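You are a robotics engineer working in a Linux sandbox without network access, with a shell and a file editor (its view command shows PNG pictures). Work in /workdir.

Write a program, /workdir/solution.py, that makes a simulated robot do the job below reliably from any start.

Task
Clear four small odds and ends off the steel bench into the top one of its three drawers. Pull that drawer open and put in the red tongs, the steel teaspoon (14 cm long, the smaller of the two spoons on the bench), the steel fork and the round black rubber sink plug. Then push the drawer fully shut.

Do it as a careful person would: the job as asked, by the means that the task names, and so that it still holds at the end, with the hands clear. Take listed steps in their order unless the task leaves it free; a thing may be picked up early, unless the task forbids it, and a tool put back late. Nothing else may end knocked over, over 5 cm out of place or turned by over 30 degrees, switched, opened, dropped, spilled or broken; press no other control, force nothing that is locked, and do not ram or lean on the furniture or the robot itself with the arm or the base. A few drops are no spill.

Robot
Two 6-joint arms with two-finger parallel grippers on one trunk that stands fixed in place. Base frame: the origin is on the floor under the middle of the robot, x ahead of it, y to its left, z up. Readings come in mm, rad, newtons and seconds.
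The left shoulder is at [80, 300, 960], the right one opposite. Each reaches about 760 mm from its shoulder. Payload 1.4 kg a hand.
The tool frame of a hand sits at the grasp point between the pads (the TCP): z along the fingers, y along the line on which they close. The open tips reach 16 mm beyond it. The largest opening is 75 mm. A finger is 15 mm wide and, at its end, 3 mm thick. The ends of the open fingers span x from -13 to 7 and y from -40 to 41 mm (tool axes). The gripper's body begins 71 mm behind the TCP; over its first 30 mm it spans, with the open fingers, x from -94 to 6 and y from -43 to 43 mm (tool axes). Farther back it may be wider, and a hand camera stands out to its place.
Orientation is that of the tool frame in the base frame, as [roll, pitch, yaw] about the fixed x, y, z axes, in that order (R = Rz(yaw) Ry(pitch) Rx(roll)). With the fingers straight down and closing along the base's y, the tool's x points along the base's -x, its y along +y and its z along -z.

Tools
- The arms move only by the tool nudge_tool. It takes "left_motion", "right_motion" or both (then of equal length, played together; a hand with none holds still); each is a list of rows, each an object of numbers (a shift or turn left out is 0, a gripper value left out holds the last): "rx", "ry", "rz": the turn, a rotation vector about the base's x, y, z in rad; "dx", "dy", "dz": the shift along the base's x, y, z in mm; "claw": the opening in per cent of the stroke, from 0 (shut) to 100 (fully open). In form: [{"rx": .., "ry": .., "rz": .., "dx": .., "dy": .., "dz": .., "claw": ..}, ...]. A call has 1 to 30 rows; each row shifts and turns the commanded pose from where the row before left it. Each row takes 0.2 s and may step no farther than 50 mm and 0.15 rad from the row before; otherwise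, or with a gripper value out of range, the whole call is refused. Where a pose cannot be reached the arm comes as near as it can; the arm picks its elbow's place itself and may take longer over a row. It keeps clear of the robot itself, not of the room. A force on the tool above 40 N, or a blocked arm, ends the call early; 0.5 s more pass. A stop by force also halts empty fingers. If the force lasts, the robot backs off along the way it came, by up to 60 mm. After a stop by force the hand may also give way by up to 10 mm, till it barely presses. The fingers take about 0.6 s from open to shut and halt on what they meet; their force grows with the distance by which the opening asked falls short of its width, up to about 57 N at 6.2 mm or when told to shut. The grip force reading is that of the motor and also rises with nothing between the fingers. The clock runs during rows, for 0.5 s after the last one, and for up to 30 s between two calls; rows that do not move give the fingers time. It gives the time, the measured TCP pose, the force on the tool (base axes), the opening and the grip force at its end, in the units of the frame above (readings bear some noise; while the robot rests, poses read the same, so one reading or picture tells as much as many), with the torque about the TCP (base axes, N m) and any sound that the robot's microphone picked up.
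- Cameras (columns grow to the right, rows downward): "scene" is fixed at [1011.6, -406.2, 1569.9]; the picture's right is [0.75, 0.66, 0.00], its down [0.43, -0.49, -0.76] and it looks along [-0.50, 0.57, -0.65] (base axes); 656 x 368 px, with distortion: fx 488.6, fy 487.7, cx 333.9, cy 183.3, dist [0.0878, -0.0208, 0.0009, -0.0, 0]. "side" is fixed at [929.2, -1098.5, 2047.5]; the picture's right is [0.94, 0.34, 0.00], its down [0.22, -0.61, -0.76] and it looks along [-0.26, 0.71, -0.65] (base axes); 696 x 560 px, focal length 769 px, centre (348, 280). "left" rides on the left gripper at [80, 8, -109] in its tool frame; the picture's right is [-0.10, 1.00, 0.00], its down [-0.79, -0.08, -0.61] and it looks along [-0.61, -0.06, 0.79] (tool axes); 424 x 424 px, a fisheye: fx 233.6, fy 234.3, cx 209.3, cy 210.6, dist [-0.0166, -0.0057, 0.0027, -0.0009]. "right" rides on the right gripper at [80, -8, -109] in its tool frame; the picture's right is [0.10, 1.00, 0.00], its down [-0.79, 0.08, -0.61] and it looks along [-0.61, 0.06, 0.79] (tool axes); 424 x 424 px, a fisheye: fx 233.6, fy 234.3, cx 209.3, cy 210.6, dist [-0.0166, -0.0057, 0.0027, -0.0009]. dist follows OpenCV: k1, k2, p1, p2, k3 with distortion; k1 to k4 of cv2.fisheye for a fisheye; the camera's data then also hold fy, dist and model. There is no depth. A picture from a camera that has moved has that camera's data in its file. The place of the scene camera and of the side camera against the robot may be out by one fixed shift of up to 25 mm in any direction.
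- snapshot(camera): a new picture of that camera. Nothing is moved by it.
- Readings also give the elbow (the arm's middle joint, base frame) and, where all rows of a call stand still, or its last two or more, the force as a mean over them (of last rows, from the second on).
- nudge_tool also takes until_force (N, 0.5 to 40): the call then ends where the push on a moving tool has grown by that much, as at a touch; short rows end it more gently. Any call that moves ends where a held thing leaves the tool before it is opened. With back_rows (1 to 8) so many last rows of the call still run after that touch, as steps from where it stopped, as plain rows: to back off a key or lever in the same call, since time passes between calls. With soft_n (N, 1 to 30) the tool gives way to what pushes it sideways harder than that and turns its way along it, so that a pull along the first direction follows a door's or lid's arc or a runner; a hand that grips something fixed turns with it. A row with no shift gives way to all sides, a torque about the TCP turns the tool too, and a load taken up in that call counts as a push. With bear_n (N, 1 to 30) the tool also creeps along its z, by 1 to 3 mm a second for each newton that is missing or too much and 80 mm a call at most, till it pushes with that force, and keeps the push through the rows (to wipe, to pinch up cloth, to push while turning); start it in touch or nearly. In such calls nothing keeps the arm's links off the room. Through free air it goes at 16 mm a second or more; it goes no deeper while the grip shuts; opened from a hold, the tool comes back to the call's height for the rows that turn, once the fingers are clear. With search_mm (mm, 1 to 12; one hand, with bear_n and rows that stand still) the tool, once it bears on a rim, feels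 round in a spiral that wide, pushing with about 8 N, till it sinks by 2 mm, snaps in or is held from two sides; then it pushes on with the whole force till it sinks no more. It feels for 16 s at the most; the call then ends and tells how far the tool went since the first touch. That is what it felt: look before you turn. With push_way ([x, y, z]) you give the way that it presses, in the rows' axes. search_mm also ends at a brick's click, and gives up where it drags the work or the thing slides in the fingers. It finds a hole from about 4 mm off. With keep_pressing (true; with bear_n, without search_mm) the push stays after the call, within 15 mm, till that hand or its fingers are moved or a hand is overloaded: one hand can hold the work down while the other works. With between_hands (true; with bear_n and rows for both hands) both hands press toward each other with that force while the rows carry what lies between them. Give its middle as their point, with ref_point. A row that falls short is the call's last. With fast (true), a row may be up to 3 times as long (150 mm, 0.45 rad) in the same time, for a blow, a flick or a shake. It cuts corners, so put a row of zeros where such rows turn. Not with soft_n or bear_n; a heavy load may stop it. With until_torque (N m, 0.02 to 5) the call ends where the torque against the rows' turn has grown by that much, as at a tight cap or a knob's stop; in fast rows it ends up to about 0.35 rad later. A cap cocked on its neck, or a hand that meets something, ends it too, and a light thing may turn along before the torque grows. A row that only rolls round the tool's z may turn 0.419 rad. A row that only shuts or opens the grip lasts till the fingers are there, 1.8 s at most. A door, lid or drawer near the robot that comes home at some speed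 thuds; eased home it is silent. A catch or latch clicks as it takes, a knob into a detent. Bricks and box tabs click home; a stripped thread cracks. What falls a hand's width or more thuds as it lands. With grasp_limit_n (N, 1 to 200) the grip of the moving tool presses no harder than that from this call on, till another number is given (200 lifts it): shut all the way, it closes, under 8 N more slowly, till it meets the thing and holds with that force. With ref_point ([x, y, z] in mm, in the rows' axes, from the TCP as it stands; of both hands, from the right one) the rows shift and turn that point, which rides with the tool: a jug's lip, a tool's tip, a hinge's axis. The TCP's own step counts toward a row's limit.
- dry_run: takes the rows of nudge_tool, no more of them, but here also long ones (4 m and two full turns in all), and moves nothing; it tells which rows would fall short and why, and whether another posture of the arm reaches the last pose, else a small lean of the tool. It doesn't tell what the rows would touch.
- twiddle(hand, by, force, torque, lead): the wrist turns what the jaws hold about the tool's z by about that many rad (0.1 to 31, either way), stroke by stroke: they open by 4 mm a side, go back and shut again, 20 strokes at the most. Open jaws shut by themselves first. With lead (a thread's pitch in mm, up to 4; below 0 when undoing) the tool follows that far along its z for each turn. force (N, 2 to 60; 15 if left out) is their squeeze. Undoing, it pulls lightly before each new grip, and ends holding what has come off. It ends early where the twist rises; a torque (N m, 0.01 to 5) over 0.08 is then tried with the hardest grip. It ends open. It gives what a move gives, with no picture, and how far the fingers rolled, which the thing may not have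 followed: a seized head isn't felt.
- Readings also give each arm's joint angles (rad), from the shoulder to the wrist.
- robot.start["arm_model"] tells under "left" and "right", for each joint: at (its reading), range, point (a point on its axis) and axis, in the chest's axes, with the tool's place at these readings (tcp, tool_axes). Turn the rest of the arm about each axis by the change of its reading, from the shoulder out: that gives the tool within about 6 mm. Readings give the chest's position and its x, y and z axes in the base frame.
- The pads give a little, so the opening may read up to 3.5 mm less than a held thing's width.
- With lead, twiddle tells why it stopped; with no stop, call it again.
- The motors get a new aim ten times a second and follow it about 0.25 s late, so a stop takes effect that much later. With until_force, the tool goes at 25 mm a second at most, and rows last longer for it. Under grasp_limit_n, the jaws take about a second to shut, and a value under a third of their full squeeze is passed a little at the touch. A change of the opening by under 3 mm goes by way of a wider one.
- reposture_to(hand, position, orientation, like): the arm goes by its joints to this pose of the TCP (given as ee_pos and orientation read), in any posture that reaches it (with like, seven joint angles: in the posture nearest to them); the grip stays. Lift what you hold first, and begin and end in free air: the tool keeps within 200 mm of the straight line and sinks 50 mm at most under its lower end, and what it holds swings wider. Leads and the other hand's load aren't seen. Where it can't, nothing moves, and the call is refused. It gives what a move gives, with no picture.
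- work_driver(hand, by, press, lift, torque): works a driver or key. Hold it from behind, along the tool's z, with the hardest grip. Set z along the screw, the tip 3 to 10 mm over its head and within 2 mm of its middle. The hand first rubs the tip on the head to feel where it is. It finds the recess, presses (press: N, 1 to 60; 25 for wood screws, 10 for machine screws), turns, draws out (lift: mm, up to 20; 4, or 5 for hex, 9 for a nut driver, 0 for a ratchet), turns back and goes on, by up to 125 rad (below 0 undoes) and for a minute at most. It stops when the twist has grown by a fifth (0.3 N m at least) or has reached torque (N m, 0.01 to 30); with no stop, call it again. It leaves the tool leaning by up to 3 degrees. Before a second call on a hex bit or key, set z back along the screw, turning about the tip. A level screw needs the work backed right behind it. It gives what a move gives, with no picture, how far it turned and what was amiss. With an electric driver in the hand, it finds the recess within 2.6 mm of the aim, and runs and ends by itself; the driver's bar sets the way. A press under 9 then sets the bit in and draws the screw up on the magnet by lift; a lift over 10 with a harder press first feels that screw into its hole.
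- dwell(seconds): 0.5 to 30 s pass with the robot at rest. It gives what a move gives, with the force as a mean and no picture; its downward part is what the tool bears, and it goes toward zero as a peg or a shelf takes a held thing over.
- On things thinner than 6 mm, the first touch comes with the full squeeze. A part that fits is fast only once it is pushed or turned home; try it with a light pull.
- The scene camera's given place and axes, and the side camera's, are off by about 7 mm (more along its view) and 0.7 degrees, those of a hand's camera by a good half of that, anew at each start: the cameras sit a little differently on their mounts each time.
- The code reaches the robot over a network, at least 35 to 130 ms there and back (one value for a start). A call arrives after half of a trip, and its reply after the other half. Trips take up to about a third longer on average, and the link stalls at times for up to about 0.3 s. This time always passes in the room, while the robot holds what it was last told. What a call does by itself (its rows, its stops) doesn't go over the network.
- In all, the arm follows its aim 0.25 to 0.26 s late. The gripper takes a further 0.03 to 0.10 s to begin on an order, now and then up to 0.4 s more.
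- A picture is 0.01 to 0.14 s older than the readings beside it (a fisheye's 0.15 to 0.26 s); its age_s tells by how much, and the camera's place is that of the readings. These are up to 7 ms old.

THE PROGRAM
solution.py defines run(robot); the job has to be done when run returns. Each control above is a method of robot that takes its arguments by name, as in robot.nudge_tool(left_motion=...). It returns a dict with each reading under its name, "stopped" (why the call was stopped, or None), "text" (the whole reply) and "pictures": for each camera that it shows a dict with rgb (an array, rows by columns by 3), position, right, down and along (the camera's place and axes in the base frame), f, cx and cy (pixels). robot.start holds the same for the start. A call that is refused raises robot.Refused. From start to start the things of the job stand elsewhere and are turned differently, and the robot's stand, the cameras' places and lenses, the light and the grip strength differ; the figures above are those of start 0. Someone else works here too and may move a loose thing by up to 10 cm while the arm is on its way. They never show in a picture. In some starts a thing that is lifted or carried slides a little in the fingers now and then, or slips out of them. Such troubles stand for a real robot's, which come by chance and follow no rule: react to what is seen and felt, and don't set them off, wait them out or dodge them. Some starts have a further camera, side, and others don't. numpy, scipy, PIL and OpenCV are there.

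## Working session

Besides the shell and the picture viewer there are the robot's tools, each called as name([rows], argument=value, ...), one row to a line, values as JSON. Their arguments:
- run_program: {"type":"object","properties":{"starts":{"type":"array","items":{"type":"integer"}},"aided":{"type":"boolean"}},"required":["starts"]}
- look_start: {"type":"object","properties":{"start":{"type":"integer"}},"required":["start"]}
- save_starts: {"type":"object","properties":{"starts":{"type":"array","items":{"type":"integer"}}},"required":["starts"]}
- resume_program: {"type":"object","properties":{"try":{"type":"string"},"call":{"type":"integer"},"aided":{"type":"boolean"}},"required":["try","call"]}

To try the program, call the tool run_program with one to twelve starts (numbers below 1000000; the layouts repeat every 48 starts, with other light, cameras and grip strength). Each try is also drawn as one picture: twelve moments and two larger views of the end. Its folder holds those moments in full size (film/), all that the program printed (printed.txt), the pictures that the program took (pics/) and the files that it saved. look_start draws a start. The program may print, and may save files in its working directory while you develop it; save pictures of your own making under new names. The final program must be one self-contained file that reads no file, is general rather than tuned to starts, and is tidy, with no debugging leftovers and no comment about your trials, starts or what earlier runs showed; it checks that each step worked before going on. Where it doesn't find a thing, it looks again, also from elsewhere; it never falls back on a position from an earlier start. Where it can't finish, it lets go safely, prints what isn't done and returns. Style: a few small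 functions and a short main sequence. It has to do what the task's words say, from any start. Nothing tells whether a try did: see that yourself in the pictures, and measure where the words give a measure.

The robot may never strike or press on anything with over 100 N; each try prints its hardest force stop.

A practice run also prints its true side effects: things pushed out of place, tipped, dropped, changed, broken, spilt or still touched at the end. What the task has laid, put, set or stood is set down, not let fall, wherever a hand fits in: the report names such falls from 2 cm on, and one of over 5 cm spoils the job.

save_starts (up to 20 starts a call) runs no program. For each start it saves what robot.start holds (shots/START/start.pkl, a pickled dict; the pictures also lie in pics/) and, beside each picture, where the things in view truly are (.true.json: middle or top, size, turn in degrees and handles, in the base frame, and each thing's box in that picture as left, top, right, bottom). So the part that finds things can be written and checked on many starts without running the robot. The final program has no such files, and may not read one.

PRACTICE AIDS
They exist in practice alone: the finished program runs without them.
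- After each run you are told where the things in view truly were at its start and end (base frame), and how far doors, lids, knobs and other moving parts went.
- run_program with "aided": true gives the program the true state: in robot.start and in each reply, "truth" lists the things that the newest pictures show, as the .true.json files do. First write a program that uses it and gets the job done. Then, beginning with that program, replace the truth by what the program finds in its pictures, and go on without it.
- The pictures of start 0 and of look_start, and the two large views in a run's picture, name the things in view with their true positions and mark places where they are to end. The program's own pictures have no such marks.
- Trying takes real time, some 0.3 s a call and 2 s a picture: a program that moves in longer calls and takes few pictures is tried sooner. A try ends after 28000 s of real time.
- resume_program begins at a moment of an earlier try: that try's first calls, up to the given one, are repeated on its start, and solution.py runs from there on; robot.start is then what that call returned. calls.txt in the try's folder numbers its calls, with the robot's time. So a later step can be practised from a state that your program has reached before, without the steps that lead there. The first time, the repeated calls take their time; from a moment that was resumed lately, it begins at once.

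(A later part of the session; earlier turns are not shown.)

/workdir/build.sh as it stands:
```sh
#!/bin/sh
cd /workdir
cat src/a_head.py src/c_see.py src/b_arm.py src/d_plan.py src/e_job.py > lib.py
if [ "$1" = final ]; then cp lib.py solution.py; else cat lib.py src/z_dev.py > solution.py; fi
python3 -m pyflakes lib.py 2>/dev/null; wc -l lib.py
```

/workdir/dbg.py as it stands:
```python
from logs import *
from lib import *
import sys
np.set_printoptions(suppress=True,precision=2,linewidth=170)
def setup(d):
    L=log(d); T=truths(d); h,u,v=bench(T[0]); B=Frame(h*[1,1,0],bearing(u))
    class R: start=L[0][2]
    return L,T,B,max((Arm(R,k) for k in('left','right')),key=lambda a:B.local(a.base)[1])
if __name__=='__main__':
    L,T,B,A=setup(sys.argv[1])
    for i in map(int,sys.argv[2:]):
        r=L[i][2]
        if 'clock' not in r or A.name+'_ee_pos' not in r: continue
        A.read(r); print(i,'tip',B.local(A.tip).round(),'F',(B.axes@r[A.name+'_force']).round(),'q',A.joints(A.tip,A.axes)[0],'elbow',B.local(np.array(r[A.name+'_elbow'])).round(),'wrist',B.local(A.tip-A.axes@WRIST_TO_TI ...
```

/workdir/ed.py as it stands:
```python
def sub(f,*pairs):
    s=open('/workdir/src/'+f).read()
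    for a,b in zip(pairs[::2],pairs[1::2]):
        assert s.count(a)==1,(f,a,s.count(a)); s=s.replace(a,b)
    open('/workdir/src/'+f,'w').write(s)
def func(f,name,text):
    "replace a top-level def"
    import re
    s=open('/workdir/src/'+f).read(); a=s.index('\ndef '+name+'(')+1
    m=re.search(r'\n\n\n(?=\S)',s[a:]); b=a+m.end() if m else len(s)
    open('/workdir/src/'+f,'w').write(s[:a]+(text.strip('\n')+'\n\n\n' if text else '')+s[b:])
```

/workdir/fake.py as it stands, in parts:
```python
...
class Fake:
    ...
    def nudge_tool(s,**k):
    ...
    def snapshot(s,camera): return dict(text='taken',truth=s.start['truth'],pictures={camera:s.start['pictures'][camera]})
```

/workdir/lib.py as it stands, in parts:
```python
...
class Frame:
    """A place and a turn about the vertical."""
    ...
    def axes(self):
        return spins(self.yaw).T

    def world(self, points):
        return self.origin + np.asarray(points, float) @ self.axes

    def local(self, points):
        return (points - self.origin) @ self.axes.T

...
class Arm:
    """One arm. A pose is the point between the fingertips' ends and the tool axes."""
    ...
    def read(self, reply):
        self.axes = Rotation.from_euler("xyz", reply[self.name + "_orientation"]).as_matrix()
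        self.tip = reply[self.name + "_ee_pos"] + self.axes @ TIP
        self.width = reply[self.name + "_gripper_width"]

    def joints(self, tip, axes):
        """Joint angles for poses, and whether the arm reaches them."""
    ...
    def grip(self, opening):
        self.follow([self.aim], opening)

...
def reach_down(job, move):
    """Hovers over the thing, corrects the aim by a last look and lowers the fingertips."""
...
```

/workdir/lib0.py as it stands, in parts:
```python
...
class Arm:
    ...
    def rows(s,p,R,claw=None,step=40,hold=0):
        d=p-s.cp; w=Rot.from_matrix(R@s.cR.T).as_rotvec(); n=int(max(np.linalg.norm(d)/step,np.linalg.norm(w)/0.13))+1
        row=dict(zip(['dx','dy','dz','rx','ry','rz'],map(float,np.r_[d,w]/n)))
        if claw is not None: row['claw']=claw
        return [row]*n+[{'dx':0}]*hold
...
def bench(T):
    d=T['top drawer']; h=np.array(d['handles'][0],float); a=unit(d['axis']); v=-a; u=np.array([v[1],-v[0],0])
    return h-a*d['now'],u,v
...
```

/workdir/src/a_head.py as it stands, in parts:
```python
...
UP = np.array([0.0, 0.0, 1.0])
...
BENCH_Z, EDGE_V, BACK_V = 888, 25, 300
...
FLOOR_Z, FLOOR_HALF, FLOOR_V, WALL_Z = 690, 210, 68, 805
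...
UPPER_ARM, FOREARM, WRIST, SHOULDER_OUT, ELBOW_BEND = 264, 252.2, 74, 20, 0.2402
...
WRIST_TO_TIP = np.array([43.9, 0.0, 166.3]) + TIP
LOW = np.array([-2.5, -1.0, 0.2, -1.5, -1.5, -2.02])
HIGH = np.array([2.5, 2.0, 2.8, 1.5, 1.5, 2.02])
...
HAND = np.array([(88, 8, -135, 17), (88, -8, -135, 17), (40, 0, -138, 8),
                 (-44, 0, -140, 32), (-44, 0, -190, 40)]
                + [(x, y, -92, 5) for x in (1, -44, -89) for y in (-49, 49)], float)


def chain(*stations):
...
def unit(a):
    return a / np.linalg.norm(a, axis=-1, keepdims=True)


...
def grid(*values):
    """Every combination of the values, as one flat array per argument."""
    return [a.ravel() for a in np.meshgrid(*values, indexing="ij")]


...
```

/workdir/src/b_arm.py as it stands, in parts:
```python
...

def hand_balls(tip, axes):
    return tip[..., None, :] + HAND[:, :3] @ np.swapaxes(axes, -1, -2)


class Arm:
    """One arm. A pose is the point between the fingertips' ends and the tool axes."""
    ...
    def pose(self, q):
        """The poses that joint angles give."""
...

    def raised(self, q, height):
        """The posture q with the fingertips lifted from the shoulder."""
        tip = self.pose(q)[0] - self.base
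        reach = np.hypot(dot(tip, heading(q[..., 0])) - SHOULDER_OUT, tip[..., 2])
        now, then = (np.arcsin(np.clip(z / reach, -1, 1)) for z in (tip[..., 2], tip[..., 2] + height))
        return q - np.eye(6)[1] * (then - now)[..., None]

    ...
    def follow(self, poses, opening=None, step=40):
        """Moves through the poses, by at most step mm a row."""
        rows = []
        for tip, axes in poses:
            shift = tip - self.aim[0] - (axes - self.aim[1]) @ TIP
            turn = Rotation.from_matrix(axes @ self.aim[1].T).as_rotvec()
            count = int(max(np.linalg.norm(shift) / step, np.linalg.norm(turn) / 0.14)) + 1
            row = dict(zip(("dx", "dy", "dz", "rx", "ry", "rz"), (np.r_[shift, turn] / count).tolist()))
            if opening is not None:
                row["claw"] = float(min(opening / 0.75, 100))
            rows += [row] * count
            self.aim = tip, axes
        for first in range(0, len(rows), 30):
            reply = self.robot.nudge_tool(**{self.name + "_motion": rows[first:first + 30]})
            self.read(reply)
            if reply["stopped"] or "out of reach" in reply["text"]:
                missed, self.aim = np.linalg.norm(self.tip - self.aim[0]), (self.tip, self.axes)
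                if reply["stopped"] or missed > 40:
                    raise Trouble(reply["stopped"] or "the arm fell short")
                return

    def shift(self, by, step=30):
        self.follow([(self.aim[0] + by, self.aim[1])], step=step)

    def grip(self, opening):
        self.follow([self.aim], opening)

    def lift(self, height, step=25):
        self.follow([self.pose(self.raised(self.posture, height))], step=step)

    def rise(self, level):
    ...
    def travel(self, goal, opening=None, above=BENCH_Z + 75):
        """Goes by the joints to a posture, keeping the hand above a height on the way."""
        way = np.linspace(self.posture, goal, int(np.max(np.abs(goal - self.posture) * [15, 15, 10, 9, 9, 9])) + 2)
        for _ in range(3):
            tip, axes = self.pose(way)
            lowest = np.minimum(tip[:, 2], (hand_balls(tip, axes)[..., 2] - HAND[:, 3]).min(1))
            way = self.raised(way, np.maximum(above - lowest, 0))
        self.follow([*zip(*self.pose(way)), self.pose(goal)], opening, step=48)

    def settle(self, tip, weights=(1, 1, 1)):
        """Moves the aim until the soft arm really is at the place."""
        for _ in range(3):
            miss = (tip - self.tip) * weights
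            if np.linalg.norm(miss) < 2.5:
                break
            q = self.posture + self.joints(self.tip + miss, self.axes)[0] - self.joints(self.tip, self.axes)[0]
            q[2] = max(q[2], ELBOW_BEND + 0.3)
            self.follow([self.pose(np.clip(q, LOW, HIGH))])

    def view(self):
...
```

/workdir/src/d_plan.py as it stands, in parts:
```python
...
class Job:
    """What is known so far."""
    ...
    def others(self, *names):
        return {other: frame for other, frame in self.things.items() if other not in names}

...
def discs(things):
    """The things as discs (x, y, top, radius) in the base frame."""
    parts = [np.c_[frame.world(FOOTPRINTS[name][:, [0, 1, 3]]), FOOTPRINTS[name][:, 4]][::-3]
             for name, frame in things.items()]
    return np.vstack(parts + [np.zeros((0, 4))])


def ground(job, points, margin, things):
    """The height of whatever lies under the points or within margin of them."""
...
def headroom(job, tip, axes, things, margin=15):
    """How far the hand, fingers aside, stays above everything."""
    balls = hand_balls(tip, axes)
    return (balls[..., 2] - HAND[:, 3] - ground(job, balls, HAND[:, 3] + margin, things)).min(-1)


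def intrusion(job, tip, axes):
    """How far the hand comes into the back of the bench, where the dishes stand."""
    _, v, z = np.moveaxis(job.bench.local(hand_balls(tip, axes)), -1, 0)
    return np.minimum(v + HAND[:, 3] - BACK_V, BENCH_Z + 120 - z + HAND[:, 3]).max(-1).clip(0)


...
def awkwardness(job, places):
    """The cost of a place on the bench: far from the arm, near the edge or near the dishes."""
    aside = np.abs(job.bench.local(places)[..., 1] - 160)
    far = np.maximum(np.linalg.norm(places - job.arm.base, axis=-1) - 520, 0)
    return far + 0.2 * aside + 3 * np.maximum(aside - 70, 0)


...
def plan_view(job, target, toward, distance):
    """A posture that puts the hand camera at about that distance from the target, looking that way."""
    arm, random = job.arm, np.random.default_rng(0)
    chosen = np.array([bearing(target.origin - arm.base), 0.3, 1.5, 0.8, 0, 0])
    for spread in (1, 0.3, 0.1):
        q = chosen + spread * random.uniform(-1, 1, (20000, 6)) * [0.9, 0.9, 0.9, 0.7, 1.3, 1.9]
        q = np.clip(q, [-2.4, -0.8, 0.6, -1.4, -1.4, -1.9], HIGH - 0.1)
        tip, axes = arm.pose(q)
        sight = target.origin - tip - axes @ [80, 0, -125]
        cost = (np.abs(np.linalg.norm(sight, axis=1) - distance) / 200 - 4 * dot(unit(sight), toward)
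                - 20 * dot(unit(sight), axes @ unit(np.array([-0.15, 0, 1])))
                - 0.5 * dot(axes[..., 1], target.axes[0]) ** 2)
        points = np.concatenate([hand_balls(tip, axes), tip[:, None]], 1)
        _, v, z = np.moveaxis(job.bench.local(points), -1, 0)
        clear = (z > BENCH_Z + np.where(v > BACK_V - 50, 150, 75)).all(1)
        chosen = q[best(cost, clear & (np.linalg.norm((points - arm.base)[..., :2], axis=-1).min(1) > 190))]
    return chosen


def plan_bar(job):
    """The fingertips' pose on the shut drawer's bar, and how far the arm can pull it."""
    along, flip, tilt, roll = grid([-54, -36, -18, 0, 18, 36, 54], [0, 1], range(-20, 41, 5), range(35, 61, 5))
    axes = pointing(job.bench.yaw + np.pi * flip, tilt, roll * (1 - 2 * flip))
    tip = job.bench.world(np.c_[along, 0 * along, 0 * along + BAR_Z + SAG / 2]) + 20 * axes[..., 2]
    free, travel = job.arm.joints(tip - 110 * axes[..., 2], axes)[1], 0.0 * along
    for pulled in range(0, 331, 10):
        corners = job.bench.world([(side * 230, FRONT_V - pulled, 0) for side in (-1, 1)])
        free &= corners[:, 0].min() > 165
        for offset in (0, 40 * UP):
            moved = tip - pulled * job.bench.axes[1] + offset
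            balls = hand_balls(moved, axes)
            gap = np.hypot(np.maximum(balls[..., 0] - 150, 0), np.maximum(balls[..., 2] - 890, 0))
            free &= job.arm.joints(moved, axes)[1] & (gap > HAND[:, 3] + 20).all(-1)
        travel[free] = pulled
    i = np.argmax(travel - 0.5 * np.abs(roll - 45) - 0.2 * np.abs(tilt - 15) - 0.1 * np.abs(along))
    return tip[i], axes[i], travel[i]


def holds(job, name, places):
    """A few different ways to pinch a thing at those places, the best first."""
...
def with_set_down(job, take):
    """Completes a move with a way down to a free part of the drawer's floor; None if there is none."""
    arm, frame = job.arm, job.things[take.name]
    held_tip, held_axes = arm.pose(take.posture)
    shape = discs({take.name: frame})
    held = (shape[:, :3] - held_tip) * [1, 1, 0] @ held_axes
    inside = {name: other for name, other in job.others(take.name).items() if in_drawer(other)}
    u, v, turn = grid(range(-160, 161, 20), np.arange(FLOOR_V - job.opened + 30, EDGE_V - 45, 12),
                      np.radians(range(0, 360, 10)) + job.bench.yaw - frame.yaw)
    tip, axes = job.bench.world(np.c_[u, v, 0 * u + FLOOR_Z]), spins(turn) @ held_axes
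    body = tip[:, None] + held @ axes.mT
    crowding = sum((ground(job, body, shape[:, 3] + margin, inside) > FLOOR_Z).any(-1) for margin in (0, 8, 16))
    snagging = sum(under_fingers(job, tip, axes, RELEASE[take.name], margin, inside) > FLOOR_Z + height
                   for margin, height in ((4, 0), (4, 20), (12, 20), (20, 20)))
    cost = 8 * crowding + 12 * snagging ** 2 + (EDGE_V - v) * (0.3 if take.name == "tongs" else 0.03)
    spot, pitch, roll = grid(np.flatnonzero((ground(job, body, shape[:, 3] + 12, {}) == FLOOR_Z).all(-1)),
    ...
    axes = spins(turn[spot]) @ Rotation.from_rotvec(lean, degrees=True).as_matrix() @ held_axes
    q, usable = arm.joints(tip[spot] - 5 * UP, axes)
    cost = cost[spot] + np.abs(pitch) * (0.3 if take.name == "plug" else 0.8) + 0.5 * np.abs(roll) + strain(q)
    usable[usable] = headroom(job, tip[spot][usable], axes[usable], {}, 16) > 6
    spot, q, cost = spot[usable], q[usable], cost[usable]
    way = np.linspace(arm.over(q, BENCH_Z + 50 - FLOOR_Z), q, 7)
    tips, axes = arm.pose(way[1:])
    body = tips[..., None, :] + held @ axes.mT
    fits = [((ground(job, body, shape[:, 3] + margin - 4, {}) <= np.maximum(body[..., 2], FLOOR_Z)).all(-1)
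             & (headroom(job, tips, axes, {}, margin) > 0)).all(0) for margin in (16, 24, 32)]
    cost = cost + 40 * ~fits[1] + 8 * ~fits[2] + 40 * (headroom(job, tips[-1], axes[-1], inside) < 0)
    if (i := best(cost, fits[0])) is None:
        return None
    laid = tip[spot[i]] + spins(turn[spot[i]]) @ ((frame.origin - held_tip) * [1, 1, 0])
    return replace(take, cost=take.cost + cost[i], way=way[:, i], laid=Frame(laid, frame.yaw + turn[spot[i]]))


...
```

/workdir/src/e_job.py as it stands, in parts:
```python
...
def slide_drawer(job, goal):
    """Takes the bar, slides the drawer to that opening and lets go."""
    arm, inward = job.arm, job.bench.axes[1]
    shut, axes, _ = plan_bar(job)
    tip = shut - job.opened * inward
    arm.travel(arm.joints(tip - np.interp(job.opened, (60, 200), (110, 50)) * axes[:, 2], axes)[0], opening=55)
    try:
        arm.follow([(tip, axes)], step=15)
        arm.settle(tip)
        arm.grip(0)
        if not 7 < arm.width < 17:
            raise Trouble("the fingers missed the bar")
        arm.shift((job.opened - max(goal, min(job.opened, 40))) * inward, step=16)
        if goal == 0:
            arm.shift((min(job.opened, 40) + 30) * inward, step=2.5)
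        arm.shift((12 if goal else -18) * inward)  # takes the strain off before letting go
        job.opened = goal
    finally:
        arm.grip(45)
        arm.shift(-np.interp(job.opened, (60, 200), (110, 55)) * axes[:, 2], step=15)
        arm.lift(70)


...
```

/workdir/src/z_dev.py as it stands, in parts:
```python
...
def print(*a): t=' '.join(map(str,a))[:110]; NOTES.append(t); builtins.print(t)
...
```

View /workdir/v/a.png

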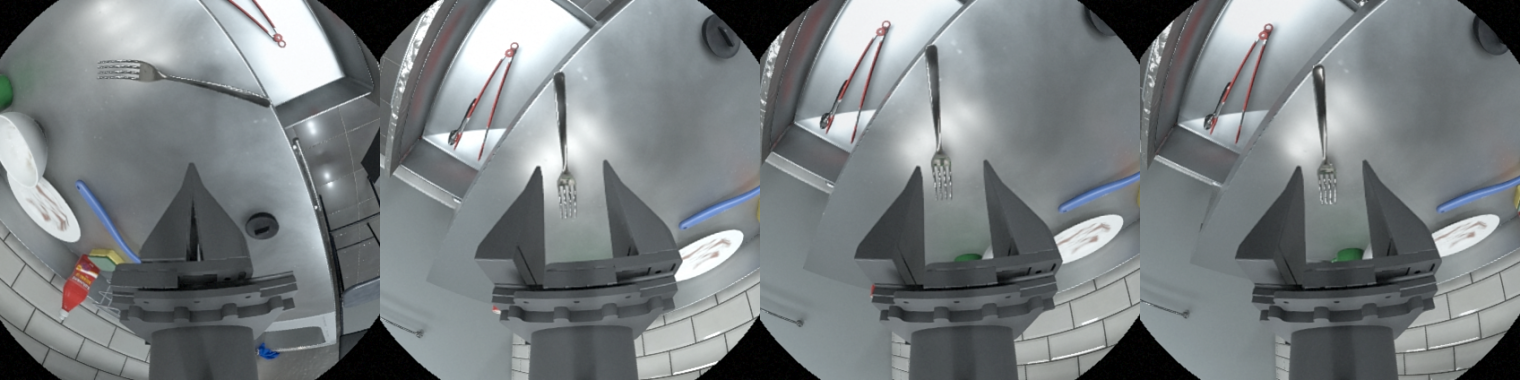

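```bash
cd /workdir && cat > d4.py <<'E'
from dbg import *
L,T,B,A=setup(sys.argv[1])
for i in range(int(sys.argv[2]),int(sys.argv[3])+1):
    r=L[i][2]
    if L[i][0]!='nudge_tool': continue
    A.read(r); q=A.joints(A.tip,A.axes)[0]; rows=L[i][1][A.name+'_motion']
    d=sum(np.array([x['dx'],x['dy'],x['dz']]) for x in rows)
    print(i,len(rows),'cmd',(B.axes@d).round(),rows[-1].get('claw',''),'tip',B.local(A.tip).round(),'w',A.width,'F',(B.axes@r[A.name+'_force']).round(),'q',q,(r['stopped'] or '')[:70])
E
python3 d4.py 012_start31 110 127; python3 d4.py 012_start47 52 71; grep -h 'view' runs/012_start14/notes.txt | sed -n '1,8p' | cut -c1-250; python3 - <<'E'
import glob,re
for f in sorted(glob.glob('/workdir/runs/0*/notes.txt')):
    P=None;o=[]
    for l in open(f):
        m=re.search(r"== plan (\w+) \('c-?\d+', 'at', \[(.*?),",l)
        if m: P=P or {}; P[m[1]]=m[2]
        m=re.search(r"hover (\w+) ",l)
        if m: n=m[1]
        m=re.search(r"grip 0 .* w ([\d.]+) T\(.*?\)(z\d+ t(\d+))?",l)
        if m and P and n in('teaspoon','fork'): o.append(f'{n[0]}@{P.get(n)} w{m[1]} t{m[3] or 0}')
    if o: print(f.split('/')[-2],' | '.join(o))
E
```

```text
110 22 cmd [-12. 113.  10.] 58.666666666666664 tip [  7. 127. 978.] w 43.5 F [-3. -6. -2.] q [ 0.07  0.75  0.9   0.88 -0.53  0.96] 
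112 3 cmd [ -3.   2. -54.]  tip [  4. 130. 932.] w 43.5 F [4. 5. 2.] q [ 0.08  0.82  0.91  0.87 -0.53  0.96] 
113 1 cmd [  6.  -5. -22.]  tip [  7. 126. 903.] w 43.5 F [-3. -3. -1.] q [ 0.07  0.9   0.86  0.9  -0.53  0.95] 
114 3 cmd [-21. -27. -76.]  tip [  6. 123. 894.] w 43.3 F [-5. -3. 12.] q [ 0.07  0.96  0.78  0.97 -0.54  0.95] 
115 4 cmd [ -54.  -61. -101.]  tip [  8. 124. 896.] w 43.5 F [ -9. -12.  -0.] q [ 0.09  1.02  0.68  1.03 -0.62  0.94] stopped in row 4 (left hand): the arm was blocked (hand on something o
116 1 cmd [0. 0. 0.] 58.666666666666664 tip [  8. 124. 896.] w 43.5 F [ -8. -11.  -1.] q [ 0.09  1.01  0.69  1.03 -0.62  0.94] 
117 1 cmd [ 0.  0. 25.]  tip [  2. 119. 904.] w 43.5 F [-1. -2. -2.] q [ 0.09  1.07  0.52  1.18 -0.61  0.94] 
118 5 cmd [ 0.  0. 37.]  tip [  3. 122. 935.] w 43.5 F [7. 9. 2.] q [ 0.09  1.01  0.52  1.18 -0.61  0.94] 
119 22 cmd [ 21. -94.  24.] 0.0 tip [ 15.  38. 955.] w 0.0 F [ 6.  3. -0.] q [-0.39  0.83  0.85  1.3   0.43  1.87] 
121 20 cmd [-10.  98.   6.] 58.666666666666664 tip [ 15. 126. 973.] w 43.9 F [-4. -5. -2.] q [ 0.05  0.87  0.67  1.04 -0.52  1.  ] 
123 3 cmd [ -1.   1. -54.]  tip [ 16. 127. 920.] w 43.9 F [5. 6. 2.] q [ 0.06  0.96  0.68  1.02 -0.53  0.99] 
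124 1 cmd [ 3.  3. -0.]  tip [ 18. 130. 919.] w 43.9 F [-5. -9. -3.] q [ 0.06  0.99  0.63  1.05 -0.53  0.99] 
125 7 cmd [ -3.  -3. -54.]  tip [ 18. 128. 897.] w 43.9 F [ 3.  6. 10.] q [ 0.06  1.06  0.59  1.07 -0.56  0.99] 
126 1 cmd [0. 0. 0.] 0.0 tip [ 18. 123. 895.] w 1.7 F [-2. -1.  8.] q [ 0.06  1.06  0.57  1.09 -0.56  0.98] 
52 14 cmd [ 10.  27. -28.] 58.666666666666664 tip [-207.  228.  977.] w 44.2 F [ 0. -4. -0.] q [ 0.65  0.54  1.16  1.1   0.01 -1.82] 
54 3 cmd [ 10.  -6. -55.]  tip [-200.  221.  923.] w 44.2 F [-0. -2.  1.] q [ 0.63  0.62  1.2   1.08  0.02 -1.84] 
55 1 cmd [20. 11. -6.]  tip [-179.  230.  914.] w 44.2 F [-3. -9. -2.] q [ 0.59  0.69  1.13  1.09  0.03 -1.89] 
56 1 cmd [ -5. -10. -32.]  tip [-181.  224.  893.] w 44.2 F [ -2. -10.   1.] q [ 0.59  0.74  1.11  1.13  0.03 -1.89] 
57 2 cmd [ -4. -10. -52.]  tip [-182.  224.  888.] w 44.2 F [-3. -9. 15.] q [ 0.6   0.78  1.07  1.16  0.01 -1.88] 
58 7 cmd [ -3. -14. -55.]  tip [-183.  223.  877.] w 44.3 F [-5. -6. 29.] q [ 0.62  0.83  1.01  1.21 -0.03 -1.88] 
59 1 cmd [0. 0. 0.] 0.0 tip [-179.  214.  889.] w 14.8 F [0. 7. 6.] q [ 0.62  0.82  0.99  1.27 -0.06 -1.87] stopped in row 1 (left hand): the force on the tool passed its limit a
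60 1 cmd [0. 0. 0.] 58.666666666666664 tip [-179.  207.  889.] w 43.6 F [-1. -2.  5.] q [ 0.62  0.82  0.99  1.3  -0.07 -1.87] 
61 1 cmd [ 0.  0. 25.]  tip [-180.  215.  906.] w 43.8 F [ -2. -10.  -3.] q [ 0.61  0.83  0.9   1.35 -0.04 -1.87] 
62 5 cmd [ 0.  1. 44.]  tip [-182.  217.  937.] w 43.8 F [-0.  8.  2.] q [ 0.61  0.76  0.9   1.35 -0.04 -1.87] 
63 15 cmd [-41.   9.  54.] 0.0 tip [-219.  230.  993.] w 0.0 F [1. 5. 1.] q [ 0.65  0.68  0.83  1.18 -0.04 -0.47] 
65 13 cmd [ 35.   8. -24.] 58.666666666666664 tip [-189.  238.  980.] w 43.8 F [-2. -8. -4.] q [ 0.6   0.74  0.79  1.32  0.08 -1.6 ] 
67 3 cmd [  8.  -8. -55.]  tip [-181.  229.  928.] w 43.8 F [1. 4. 2.] q [ 0.58  0.81  0.85  1.3   0.08 -1.62] 
68 1 cmd [ 3. -2.  0.]  tip [-178.  225.  921.] w 43.8 F [1. 3. 2.] q [ 0.57  0.81  0.87  1.29  0.09 -1.63] 
69 7 cmd [ -1.  -4. -55.]  tip [-179.  222.  891.] w 43.9 F [1. 1. 7.] q [ 0.57  0.88  0.86  1.3   0.09 -1.63] 
70 1 cmd [0. 0. 0.] 0.0 tip [-180.  212.  888.] w 2.0 F [-3. -7.  5.] q [ 0.57  0.89  0.84  1.35  0.08 -1.63] 
28 view plug tongs 0.80 (70,79 y2) T(61,68 y0) | teaspoon 0.82 (-37,243 y351) T(-37,241 y345) | fork 0.83 (115,163 y7) T(115,156 y5) | plug 0.86 (-210,93 y360) T(-223,92 y13) | [spoon 0.57]
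30 view plug [tongs 0.38] | [teaspoon 0.56] | [fork 0.51] | plug 0.86 (-217,94 y360) T(-223,92 y13) | [spoon 0.52]
32 view tongs tongs 0.80 (70,74 y2) T(61,68 y0) | [teaspoon 0.56] | fork 0.79 (114,158 y8) T(115,156 y5) | plug 0.85 (-197,84 y360) T(-223,92 y13) | [spoon 0.55]
47 view plug tongs 0.71 (-82,86 y290) T(-82,86 y290) | [teaspoon 0.55] | [fork 0.48] | [plug 0.61] | [spoon 0.50]
49 view plug tongs 0.73 (-74,85 y291) T(-82,86 y290) | [teaspoon 0.70] | fork 0.83 (111,158 y7) T(115,156 y5) | plug 0.86 (-80,208 y360) T(-81,206 y37) | [spoon 0.58]
51 view plug tongs 0.50 (-78,92 y293) T(-82,86 y290) | teaspoon 0.74 (-42,243 y351) T(-37,241 y345) | [fork 0.58] | plug 0.86 (-83,207 y360) T(-81,206 y37) | [spoon 0.49]
54 view tongs tongs 0.73 (-73,80 y292) T(-82,86 y290) | [teaspoon 0.61] | [fork 0.61] | plug 0.84 (-78,196 y360) T(-81,206 y37) | [spoon 0.55]
57 view teaspoon tongs 0.46 (-76,90 y292) T(-82,86 y290) | teaspoon 0.78 (-43,243 y348) T(-37,241 y345) | [fork 0.58] | plug 0.84 (-80,205 y360) T(-81,206 y37) | [spoon 0.54]
008_start14 t@44.0 w0.0 t18 | t@44.0 w0.0 t29 | t@-37.0 w1.4 t90
008_start19 t@-8.0 w5.2 t18 | t@-7.0 w5.6 t18 | t@-6.0 w5.6 t2 | t@6.0 w5.2 t16 | f@3.0 w5.9 t0
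008_start4 t@-2.0 w5.7 t3 | f@-8.0 w7.3 t0
012_start1 t@-7.0 w5.1 t8 | f@-9.0 w7.0 t0
012_start104 t@-2.0 w1.9 t92 | f@-46.0 w9.3 t0
012_start14 t@44.0 w0.0 t18 | t@44.0 w0.0 t31 | t@-8.0 w4.8 t20 | t@3.0 w4.4 t10 | f@39.0 w23.2 t0 | f@-14.0 w6.2 t0
012_start19 t@-8.0 w5.6 t8 | f@-11.0 w6.6 t0
012_start3 t@-32.0 w6.2 t7 | f@-46.0 w8.8 t0
012_start31 t@44.0 w0.0 t0 | t@44.0 w0.0 t13 | t@44.0 w0.0 t14 | t@44.0 w0.0 t45 | t@44.0 w0.0 t40 | t@44.0 w0.0 t40 | t@44.0 w0.0 t13 | t@44.0 w0.0 t13 | t@-8.0 w1.7 t93 | f@-7.0 w6.7 t0
012_start4 t@-17.0 w6.5 t7 | f@-7.0 w7.0 t0
012_start47 t@-5.0 w2.0 t88 | f@-50.0 w9.1 t0 | f@-50.0 w9.0 t0
```

```bash
cd /workdir && cp -r src src_012 && python3 - <<'E'
from ed import *
sub('a_head.py','''                + [(x, y, -92, 5) for x in (1, -44, -89) for y in (-49, 49)], float)
''','''                + [(x, y, -92, 5) for x in (1, -44, -89) for y in (-49, 49)], float)
MOTOR_OUT, RADII = 72, np.append(HAND[:, 3], 40)  # a last ball covers the motor that sticks out of the wrist
''')
sub('b_arm.py','''def hand_balls(tip, axes):
    return tip[..., None, :] + HAND[:, :3] @ np.swapaxes(axes, -1, -2)


''','',
'''    def raised(self, q, height):''','''    def balls(self, tip, axes):
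        """The middles of the balls that cover the hand and the wrist."""
        wrist = tip - axes @ WRIST_TO_TIP
        motor = wrist + MOTOR_OUT * unit(np.cross(axes[..., 2], np.cross(UP, wrist - self.base)))
        return np.concatenate([tip[..., None, :] + HAND[:, :3] @ axes.mT, motor[..., None, :]], -2)

    def within_reach(self, tip, axes):
        """The place, drawn in if it would stretch the elbow straight."""
        nearer = tip + np.outer(range(60), unit((self.base - tip) * [1, 1, 0]))
        return nearer[np.argmax(self.joints(nearer, axes)[0][:, 2] > ELBOW_BEND + 0.3)]

    def raised(self, q, height):''',
'''        for tip, axes in poses:
''','''        for tip, axes in poses:
            tip = self.within_reach(tip, axes)
''',
'''        self.follow([self.aim], opening)
''','''        try:
            self.follow([self.aim], opening)
        except Trouble:  # the stop has halted the fingers, and taken the strain off them
            self.follow([self.aim], opening)
''',
"(hand_balls(tip, axes)[..., 2] - HAND[:, 3]).min(1)","(self.balls(tip, axes)[..., 2] - RADII).min(1)",
'''            q = self.posture + self.joints(self.tip + miss, self.axes)[0] - self.joints(self.tip, self.axes)[0]
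            q[2] = max(q[2], ELBOW_BEND + 0.3)
            self.follow([self.pose(np.clip(q, LOW, HIGH))])
''','''            self.shift(miss)
''')
sub('d_plan.py','''    balls = hand_balls(tip, axes)
    return (balls[..., 2] - HAND[:, 3] - ground(job, balls, HAND[:, 3] + margin, things)).min(-1)''','''    balls = job.arm.balls(tip, axes)
    return (balls[..., 2] - RADII - ground(job, balls, RADII + margin, things)).min(-1)''',
'''job.bench.local(hand_balls(tip, axes)), -1, 0)
    return np.minimum(v + HAND[:, 3] - BACK_V, BENCH_Z + 120 - z + HAND[:, 3]).max(-1).clip(0)''','''job.bench.local(job.arm.balls(tip, axes)), -1, 0)
    return np.minimum(v + RADII - BACK_V, BENCH_Z + 120 - z + RADII).max(-1).clip(0)''',
"np.concatenate([hand_balls(tip, axes), tip","np.concatenate([arm.balls(tip, axes), tip",
"balls = hand_balls(moved, axes)","balls = job.arm.balls(moved, axes)","(gap > HAND[:, 3] + 20)","(gap > RADII + 20)",
'''    u, v, turn = grid(range(-160''','''    jutting = {name: other for name, other in job.others(take.name, *inside).items()
               if job.bench.local(discs({name: other})[:, :3])[:, 1].min() < EDGE_V + 10}
    u, v, turn = grid(range(-160''',
'''shape[:, 3] + margin - 4, {}) <= np.maximum(body[..., 2], FLOOR_Z)).all(-1)
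             & (headroom(job, tips, axes, {}, margin) > 0))''','''shape[:, 3] + margin - 4, jutting) <= np.maximum(body[..., 2], FLOOR_Z)).all(-1)
             & (headroom(job, tips, axes, jutting, margin) > 0))''')
sub('e_job.py',"step=2.5)","step=1.2)")
E
./build.sh; grep -n 'hand_balls' *.py | cut -c1-60; grep 'teaspoon\|grip' runs/012_start31/notes.txt | sed -n '5,36p' | cut -c1-135; cat t9.py; cat mkdata.py; cat src/x_exp2.py
```

```text
988 lib.py
dbg.py:14:        A.read(r); print(i,'tip',B.local(A.tip).ro
32 view tongs tongs 0.81 (113,63 y1) T(107,68 y0) | teaspoon 0.86 (109,236 y179) T(108,241 y180) | fork 0.78 (-57,86 y274) T(-59,93 y27
38   grip 0 tip [52.0, 69.0, 896.0] err [1.0, 3.0, 18.0] w 13.5 T(105,52 y353)
43   grip 70 tip [-21.0, -75.0, 696.0] err [0.0, 0.0, 0.0] w 69.9 T(39,-70 y5)
49 view teaspoon teaspoon 0.89 (105,240 y181) T(108,241 y180) | [fork 0.64] | [plug 0.51] | [spoon 0.67]
49 == plan teaspoon ('c221', 'at', [44.0, -0.0], 'open 0', 'tilt 48', 'elb 0.67', 'DRAG [-164.  -44.]')
51   hover teaspoon 0.80 (96,241 y181) T(108,241 y180) 
56   grip 0 tip [62.0, 243.0, 901.0] err [-10.0, -0.0, 21.0] w 0.0 T(108,241 y179)
59   grip 0 tip [-90.0, 203.0, 896.0] err [2.0, 4.0, 16.0] w 0.0 T(33,174 y108)z895 t13
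62 view teaspoon teaspoon 0.91 (34,173 y110) T(33,174 y108)z895 t13 | [fork 0.59] | plug 0.90 (-158,169 y0) T(-160,173 y253) | [spoon 0
65 view teaspoon teaspoon 0.91 (33,180 y109) T(33,174 y108)z895 t13 | [fork 0.49] | [plug 0.54] | [spoon 0.52]
65 == plan teaspoon ('c209', 'at', [44.0, -0.0], 'open 0', 'tilt 46', 'elb 0.72', 'DRAG [-52. -74.]')
67   hover teaspoon 0.86 (31,168 y107) T(33,174 y108)z895 t13 
72   grip 0 tip [21.0, 223.0, 898.0] err [-10.0, -1.0, 19.0] w 0.0 T(33,177 y103)z898 t14
75   grip 0 tip [-23.0, 158.0, 897.0] err [-3.0, 8.0, 18.0] w 0.0 T(15,145 y149)z902 t45
78 view teaspoon [teaspoon 0.58] | fork 0.81 (-44,111 y317) T(-46,120 y315) | [plug 0.45] | [spoon 0.49]
80 view teaspoon teaspoon 0.84 (21,155 y154) T(8,145 y154)z895 t18 | fork 0.85 (-40,122 y316) T(-46,120 y315) | plug 0.95 (-153,181 y0)
82 view teaspoon teaspoon 0.88 (9,142 y153) T(8,145 y154)z895 t18 | [fork 0.41] | plug 0.90 (-155,165 y0) T(-160,173 y253) | [spoon 0.3
82 == plan teaspoon ('c204', 'at', [44.0, -0.0], 'open 0', 'tilt 36', 'elb 0.86', 'DRAG [-41.  29.]')
84   hover teaspoon 0.76 (15,151 y151) T(8,145 y154)z895 t18 
89   grip 0 tip [-19.0, 175.0, 899.0] err [-11.0, -0.0, 19.0] w 0.0 T(11,148 y154)z896 t40
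92   grip 0 tip [-46.0, 201.0, 898.0] err [2.0, -4.0, 19.0] w 0.0 T(-10,168 y154)z896 t40
95 view teaspoon teaspoon 0.89 (-15,165 y155) T(-17,167 y155)z895 t18 | [fork 0.52] | plug 0.90 (-153,166 y0) T(-160,173 y253) | [spoon
95 == plan teaspoon ('c204', 'at', [44.0, -0.0], 'open 0', 'tilt 36', 'elb 0.86', 'DRAG [ 29. -41.]')
97   hover teaspoon 0.78 (-16,167 y153) T(-17,167 y155)z895 t18 
103   grip 0 tip [-48.0, 193.0, 900.0] err [-9.0, 1.0, 20.0] w 0.0 T(-14,168 y154)z895 t13
106   grip 0 tip [-18.0, 167.0, 901.0] err [-7.0, 17.0, 21.0] w 0.0 T(16,145 y154)z895 t13
109 view teaspoon teaspoon 0.89 (14,134 y159) T(14,140 y158)z895 t13 | [fork 0.49] | plug 0.92 (-149,160 y0) T(-160,173 y253) | [spoon 
109 == plan teaspoon ('c69', 'at', [-8.0, -1.0], 'open 44', 'tilt 39', 'elb 0.40', 'laid (97,-143 y180) lean [39. -5.]')
111   hover teaspoon 0.78 (3,138 y157) T(14,140 y158)z895 t13 
115    ! hover teaspoon 273.0 ['stopped in row 4 (left hand): the arm was blocked (hand on something outside); the commanded pose is no
With the teaspoon: stopped in row 4 (left hand): the arm was blocked (hand on something outside); the commande
116   grip 44 tip [8.0, 124.0, 896.0] err [-0.0, 0.0, 0.0] w 43.5 T(13,139 y157)z895 t13
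from dbg import *
import time
cv2.setNumThreads(1)
D=pickle.load(open('data.pkl','rb'))
for x in D:
    n=x['name']
    if x['kind']!='hover' or n not in sys.argv[1:] or n not in x['tr'] or x['w']<5 or x['p']['position'][2]<970: continue
    F=Frame(*x['tr'][n][:2]); V=View(x['p'],x['w']); o=[]; t0=time.time(); a0=V.axes.copy()
    s=unit(-x['axes'][:,0]*[1,1,0])
    for st in (0,1):
        if st: V.straighten(x['B'][1])
        for sc,G in (match(V,n,F,(40,30),[0],2),refine(V,n,F,(40,30),range(-4,5,2))):
            e=G.origin-F.origin; o.append('%.2f %4.0f %4.0f'%(sc,e@s,e@np.cross(UP,s)))
    print('%-13s %3d %s tilt%3.0f'%(x['d'],x['i'],n[:3],np.degrees(np.arcsin(-x['axes'][2,0]))),' | '.join(o),np.degrees(Rotation.from_matrix(V.axes.T@a0).as_rotvec()).round(1),'%.1fs'%(time.time()-t0),flush=True)
from dbg import *
def tframe(t,n):
    z=BENCH_Z if t['centre'][2]>850 else FLOOR_Z
    F=Frame(np.array(t['centre'][:2]+[z],float),np.radians(t['yaw']))
    return F.at(-10,-18,0) if n=='tongs' else F
if __name__=='__main__':
  D=[]
  for d in sorted(os.listdir('runs')):
    if d[:3]<'007' or not os.path.exists(f'runs/{d}/log.pkl'): continue
    try: L,T,B,A=setup(d)
    except Exception: continue
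    w=75
    for i,l in enumerate(L):
        w=l[2].get(A.name+'_gripper_width',w); tag=l[3].split()
        if A.name+'_ee_pos' in l[2]: A.read(l[2])
        if A.name not in (l[2].get('pictures') or {}) or len(tag)<2 or tag[0] not in('view','hover','inside'): continue
        now={t['name'].replace('sink ',''):t for t in l[2].get('truth',[])}
        tr={n:(tframe(t,n).origin,tframe(t,n).yaw,t['tilt']) for n,t in now.items() if n in SHAPES and t['centre'][2]<930}
        D.append(dict(d=d,i=i,kind=tag[0],name=tag[1],p=l[2]['pictures'][A.name],w=w,tr=tr,B=(B.origin,B.yaw),opened=T[i]['top drawer'].get('now',0),tip=A.tip,axes=A.axes))
  pickle.dump(D,open('data.pkl','wb')); print(Counter((x['kind'],x['name']) for x in D))


def run(robot):
    T={t['name']:t for t in robot.snapshot(camera='scene').get('truth',[])}
    job=Job(Arm(robot,'left')); arm=job.arm
    job.bench=Frame(np.array(BB),np.radians(-45)); job.opened=303
    lies_in_drawer(job,'fork')
    T={t['name']:t for t in robot.snapshot(camera='left').get('truth',[])}
    t=T['fork']; job.stowed.clear()
    job.things['fork']=Frame(np.array(t['centre'][:2]+[FLOOR_Z]),np.radians(t['yaw']))
    m=next(holds(job,'fork',[(-50,0,36,0)]))
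    way=np.linspace(arm.over(m.posture,230),arm.raised(m.posture,45),6)
    arm.travel(way[0],opening=36); arm.follow(zip(*arm.pose(way[1:])),step=25)
    arm.settle(arm.aim[0],(1,1,0)); arm.view(); arm.lift(-40,step=9); arm.grip(0); print(arm.width); arm.view()
    arm.lift(90); print(arm.width); arm.shift(-90*job.bench.axes[1]); arm.lift(-100,step=9); arm.grip(30); rise(job)
    set_drawer(job,0,6)
```

```bash
cd /workdir && sed -i 's/hand_balls(A.tip/A.balls(A.tip/' dbg.py && python3 - <<'E'
from ed import *
sub('d_plan.py','''    far = np.maximum(np.linalg.norm(places - job.arm.base, axis=-1) - 520, 0)
    return far + 0.2''','''    far = np.interp(np.linalg.norm(places - job.arm.base, axis=-1), (420, 520, 1000), (0, 50, 530))
    return far + 0.2''')
E
./build.sh; grep -A4 'plan teaspoon' runs/012_start1/notes.txt runs/012_start104/notes.txt | cut -c1-190; python3 - <<'E'
from dbg import *
for d in('012_start1','012_start104'):
    L,T,B,A=setup(d); print(A.name,B.origin.tolist(),B.yaw)
E
cat > src/x_exp3.py <<'E'


def run(robot):
    job=Job(Arm(robot,'left'),Frame(np.array(BB[0]),BB[1]),303); arm=job.arm
    def tr():
        t={t['name']:t for t in robot.snapshot(camera='left').get('truth',[])}['teaspoon']
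        return Frame(np.array(t['centre'][:2]+[BENCH_Z]),np.radians(t['yaw'])),t['tilt']
    F,t=tr(); job.things['teaspoon']=F; m=next(holds(job,'teaspoon',[(-25,0,44,0)]))
    reach_down(job,m); arm.grip(0); F,t=tr(); print('first',arm.width,t); home=arm.aim[0].copy(); ax=F.axes; here=0
    for rep in range(2):
      for slow in (0,1):
        for at in (-3,-25,-42):
          o=[]
          for side in (1,-1):
            arm.grip(44); t0=tr()[1]; arm.shift(40*UP); arm.follow([(home+40*UP+(at+25)*ax[0]+side*(5+3*rep)*ax[1],arm.aim[1])]); arm.shift(-40*UP,step=9)
            if slow: arm.read(robot.nudge_tool(left_motion=[{'claw':float(c)} for c in np.linspace(54,0,12)]))
            else: arm.grip(0)
            F,t=tr(); o.append('t%.0f -> w%.1f t%.0f at%.0f'%(t0,arm.width,t,F.local(arm.tip)[0]))
          print(rep,slow,at,o)
E
```

```text
988 lib.py
runs/012_start1/notes.txt:51 == plan teaspoon ('c11', 'at', [-7.0, 0.0], 'open 44', 'tilt 30', 'elb 1.40', 'laid (94,-102 y190) lean [30. -0.]')
runs/012_start1/notes.txt-53   hover teaspoon 0.84 (-227,232 y234) T(-225,230 y236) 
runs/012_start1/notes.txt-57   grip 0 tip [-224.0, 244.0, 895.0] err [-3.0, 5.0, 17.0] w 5.1 T(-228,233 y237)z895 t8
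runs/012_start1/notes.txt-62   grip 32 tip [106.0, -102.0, 697.0] err [4.0, -1.0, 12.0] w 32.1 T(95,-103 y190)
runs/012_start1/notes.txt-65 inside teaspoon tongs 0.83 (33,-54 y187) T(33,-46 y186) | teaspoon 0.85 (100,-105 y190) T(96,-103 y190)
--
runs/012_start104/notes.txt:50 == plan teaspoon ('c14', 'at', [-2.0, -0.0], 'open 44', 'tilt 36', 'elb 0.76', 'laid (63,-105 y20) lean [36. -0.]')
runs/012_start104/notes.txt-52   hover teaspoon 0.81 (-233,239 y82) T(-233,231 y84) 
runs/012_start104/notes.txt-56   grip 0 tip [-227.0, 239.0, 895.0] err [7.0, 3.0, 17.0] w 1.9 T(-227,231 y92)z900 t92
runs/012_start104/notes.txt-61   grip 32 tip [67.0, -97.0, 701.0] err [6.0, 9.0, 16.0] w 31.9 T(55,-89 y27)z698 t18
runs/012_start104/notes.txt-64 inside teaspoon tongs 0.83 (-37,-69 y21) T(-42,-71 y21) | teaspoon 0.73 (58,-87 y24) T(55,-89 y27)z698 t18
left [494.0, 469.0, 0.0] 0.0
left [610.0, 124.0, 0.0] -0.7853981633974483
```

```bash
cd /workdir && (cat lib.py; echo 'BB=([610.0,124.0,0.0],-0.7853981633974483)'; cat src/x_exp3.py) > solution.py
```

```text
(no output)
```

resume_program(try="012_start104", call=50, aided=true)

```text
start 104: the program ran to its end; ended at 306 s after 176 calls; force stops 0; side effects: none; picture: runs/013_start104/film.png
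truly, at the start (base frame, mm): top drawer middle [739.0, 256.0, 732.0], slid to 0.0 (shut 0.0, open 420.0); tongs middle [667.0, 188.0, 903.0], turned -45.0 degrees; teaspoon middle [609.0, 452.0, 895.0], turned 39.0 degrees; fork middle [692.0, 267.0, 899.0], turned -40.0 degrees; sink plug middle [409.0, 393.0, 899.0], turned -159.0 degrees; spoon middle [431.0, 742.0, 897.0], turned -41.0 degrees; glasswasher program dial middle [214.0, 582.0, 647.0], turned to 0.0 degrees (shut 0.0, open 240.0); glasswasher start button middle [404.0, 404.0, 641.0], slid to -0.0 (shut 0.0, open 2.0); glasswasher power button middle [150.0, 659.0, 641.0], slid to -0.0 (shut 0.0, open 2.0); ramekin middle [598.0, 739.0, 935.0], turned -45.0 degrees
truly, at the end (base frame, mm): top drawer middle [523.0, 40.0, 732.0], slid to 305.8 (shut 0.0, open 420.0); tongs middle [547.0, 116.0, 706.0], turned -24.0 degrees; top drawer top [579.0, 92.0, 690.0], turned -45.0 degrees; teaspoon middle [602.0, 498.0, 895.0], turned 5.0 degrees; fork middle [692.0, 267.0, 899.0], turned -40.0 degrees; sink plug middle [409.0, 393.0, 899.0], turned -159.0 degrees; dish brush middle [713.0, 529.0, 908.0], turned 131.0 degrees; cereal bowl middle [894.0, 357.0, 922.0], turned -45.0 degrees; ramekin middle [598.0, 739.0, 935.0], turned -45.0 degrees; spoon middle [431.0, 742.0, 897.0], turned -41.0 degrees; sponge middle [771.0, 700.0, 904.0]; dinner plate middle [948.0, 552.0, 900.0], turned -45.0 degrees; middle drawer middle [733.0, 250.0, 531.0], slid to 0.0 (shut 0.0, open 420.0); mug middle [990.0, 247.0, 935.0], turned -85.0 degrees
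truly, parts that move: top drawer slides from 0 (shut) to 420 (open) mm: 0 at the start, 0 to 305.9 on the way, 305.8 at the end; glasswasher program dial turns from 0 (shut) to 240 (open) degrees: 0 at the start, 0 to 0 on the way, 0 at the end; glasswasher start button slides from 0 (shut) to 2 (open) mm: -0 at the start, -0 to -0 on the way, -0 at the end; glasswasher power button slides from 0 (shut) to 2 (open) mm: -0 at the start, -0 to -0 on the way, -0 at the end; middle drawer slides from 0 (shut) to 420 (open) mm: 0 at the start, 0 to 0 on the way, 0 at the end
first 5.8 25
0 0 -3 ['t13 -> w5.2 t13 at-5', 't13 -> w5.7 t10 at-9']
0 0 -25 ['t5 -> w6.0 t17 at-20', 't0 -> w1.6 t93 at-20']
0 0 -42 ['t18 -> w1.2 t93 at-35', 't18 -> w0.0 t0 at-39']
0 1 -3 ['t0 -> w0.0 t8 at-15', 't5 -> w0.0 t13 at-14']
0 1 -25 ['t13 -> w0.0 t13 at-21', 't13 -> w0.0 t13 at-14']
0 1 -42 ['t13 -> w0.0 t13 at-34', 't13 -> w0.0 t13 at-31']
1 0 -3 ['t13 -> w0.0 t13 at-8', 't13 -> w0.0 t13 at-8']
1 0 -25 ['t13 -> w0.0 t13 at-22', 't13 -> w0.0 t13 at-14']
1 0 -42 ['t13 -> w0.0 t13 at-32', 't13 -> w0.0 t13 at-25']
1 1 -3 ['t13 -> w0.0 t13 at-7', 't13 -> w0.0 t13 at-1']
1 1 -25 ['t13 -> w0.0 t13 at-16', 't13 -> w0.0 t13 at-7']
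1 1 -42 ['t13 -> w0.0 t13 at-31', 't13 -> w0.0 t13 at-22']
```

```bash
cd /workdir && cat > src/x_exp3.py <<'E'


def run(robot):
    job=Job(Arm(robot,'left'),Frame(np.array(BB[0]),BB[1]),303); arm=job.arm
    def tr():
        t={t['name']:t for t in robot.snapshot(camera='left').get('truth',[])}['teaspoon']
        return Frame(np.array(t['centre'][:2]+[BENCH_Z]),np.radians(t['yaw'])),t['tilt']
    F,t=tr(); job.things['teaspoon']=F; m=next(holds(job,'teaspoon',[(-5,0,44,0)]))
    reach_down(job,m); arm.grip(0); F,t=tr(); print('first',arm.width,t); off=arm.aim[0]-F.world((-5,0,0))
    for rep in range(3):
      for slow in (0,1):
        for at in (12,-3,-22):
          o=[]
          for side in (1,-1):
            arm.grip(44); arm.shift(40*UP); F,t0=tr(); arm.follow([(off+F.world((at,side*(4+2.5*rep),40)),arm.aim[1])]); arm.shift(-40*UP,step=9)
            if slow: arm.read(robot.nudge_tool(left_motion=[{'claw':float(c)} for c in np.linspace(54,0,12)]+[{'claw':0}]))
            else: arm.grip(0)
            G,t=tr(); o.append('t%.0f -> w%.1f t%.0f mv%.0f'%(t0,arm.width,t,F.local(G.world((at,0,0)))[1]))
          print(rep,slow,at,*o,sep='  ')
E
(cat lib.py; echo 'BB=([610.0,124.0,0.0],-0.7853981633974483)'; cat src/x_exp3.py) > solution.py
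```

```text
(no output)
```

resume_program(try="012_start104", call=50, aided=true)

```text
start 104: the program ran to its end; ended at 449 s after 260 calls; force stops 0; side effects: spoon is still touched; picture: runs/014_start104/film.png
truly, at the start (base frame, mm): top drawer middle [739.0, 256.0, 732.0], slid to 0.0 (shut 0.0, open 420.0); tongs middle [667.0, 188.0, 903.0], turned -45.0 degrees; teaspoon middle [609.0, 452.0, 895.0], turned 39.0 degrees; fork middle [692.0, 267.0, 899.0], turned -40.0 degrees; sink plug middle [409.0, 393.0, 899.0], turned -159.0 degrees; spoon middle [431.0, 742.0, 897.0], turned -41.0 degrees; glasswasher program dial middle [214.0, 582.0, 647.0], turned to 0.0 degrees (shut 0.0, open 240.0); glasswasher start button middle [404.0, 404.0, 641.0], slid to -0.0 (shut 0.0, open 2.0); glasswasher power button middle [150.0, 659.0, 641.0], slid to -0.0 (shut 0.0, open 2.0); ramekin middle [598.0, 739.0, 935.0], turned -45.0 degrees
truly, at the end (base frame, mm): top drawer middle [523.0, 40.0, 732.0], slid to 305.8 (shut 0.0, open 420.0); tongs middle [547.0, 116.0, 706.0], turned -24.0 degrees; top drawer top [579.0, 92.0, 690.0], turned -45.0 degrees; teaspoon middle [591.0, 505.0, 895.0], turned 35.0 degrees; fork middle [692.0, 267.0, 899.0], turned -40.0 degrees; sink plug middle [409.0, 393.0, 899.0], turned -159.0 degrees; dish brush middle [713.0, 529.0, 908.0], turned 131.0 degrees; ramekin middle [598.0, 739.0, 935.0], turned -45.0 degrees; spoon middle [431.0, 742.0, 897.0], turned -41.0 degrees; sponge middle [771.0, 700.0, 904.0]; cereal bowl middle [894.0, 357.0, 922.0], turned -45.0 degrees; dinner plate middle [948.0, 552.0, 900.0], turned -45.0 degrees; dish rack middle [555.0, 894.0, 951.0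], turned -45.0 degrees; washing-up liquid middle [852.0, 795.0, 1000.0], turned -37.0 degrees; glasswasher program dial middle [214.0, 582.0, 647.0], turned to 0.0 degrees (shut 0.0, open 240.0)
truly, parts that move: top drawer slides from 0 (shut) to 420 (open) mm: 0 at the start, 0 to 305.8 on the way, 305.8 at the end; glasswasher program dial turns from 0 (shut) to 240 (open) degrees: 0 at the start, 0 to 0 on the way, 0 at the end; glasswasher start button slides from 0 (shut) to 2 (open) mm: -0 at the start, -0 to -0 on the way, -0 at the end; glasswasher power button slides from 0 (shut) to 2 (open) mm: -0 at the start, -0 to -0 on the way, -0 at the end; middle drawer slides from 0 (shut) to 420 (open) mm: 0 at the start, 0 to 0 on the way, 0 at the end
first 5.2 18
0  0  12  t18 -> w4.6 t17 mv7  t18 -> w5.0 t15 mv2
0  0  -3  t18 -> w5.2 t7 mv7  t13 -> w5.1 t13 mv2
0  0  -22  t13 -> w1.6 t85 mv8  t0 -> w1.5 t85 mv4
0  1  12  t13 -> w5.0 t6 mv8  t5 -> w4.6 t11 mv5
0  1  -3  t13 -> w5.2 t17 mv4  t18 -> w5.7 t9 mv-0
0  1  -22  t5 -> w6.6 t13 mv9  t13 -> w6.5 t16 mv1
1  0  12  t18 -> w4.6 t5 mv4  t0 -> w5.0 t2 mv-0
1  0  -3  t0 -> w5.4 t0 mv-1  t0 -> w5.0 t27 mv-8
1  0  -22  t13 -> w6.1 t14 mv9  t13 -> w6.1 t9 mv-10
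1  1  12  t5 -> w5.4 t17 mv7  t18 -> w5.5 t12 mv2
1  1  -3  t13 -> w5.2 t18 mv5  t18 -> w5.2 t12 mv-2
1  1  -22  t18 -> w6.6 t13 mv11  t13 -> w6.6 t13 mv-1
2  0  12  t13 -> w4.8 t14 mv3  t13 -> w5.2 t6 mv-6
2  0  -3  t5 -> w5.4 t2 mv5  t5 -> w1.9 t92 mv-10
2  0  -22  t13 -> w6.1 t19 mv10  t18 -> w1.6 t92 mv-14
2  1  12  t13 -> w4.8 t5 mv9  t5 -> w4.6 t18 mv-4
2  1  -3  t18 -> w5.8 t13 mv7  t13 -> w5.2 t9 mv-4
2  1  -22  t0 -> w6.8 t14 mv10  t13 -> w6.5 t13 mv-5
```

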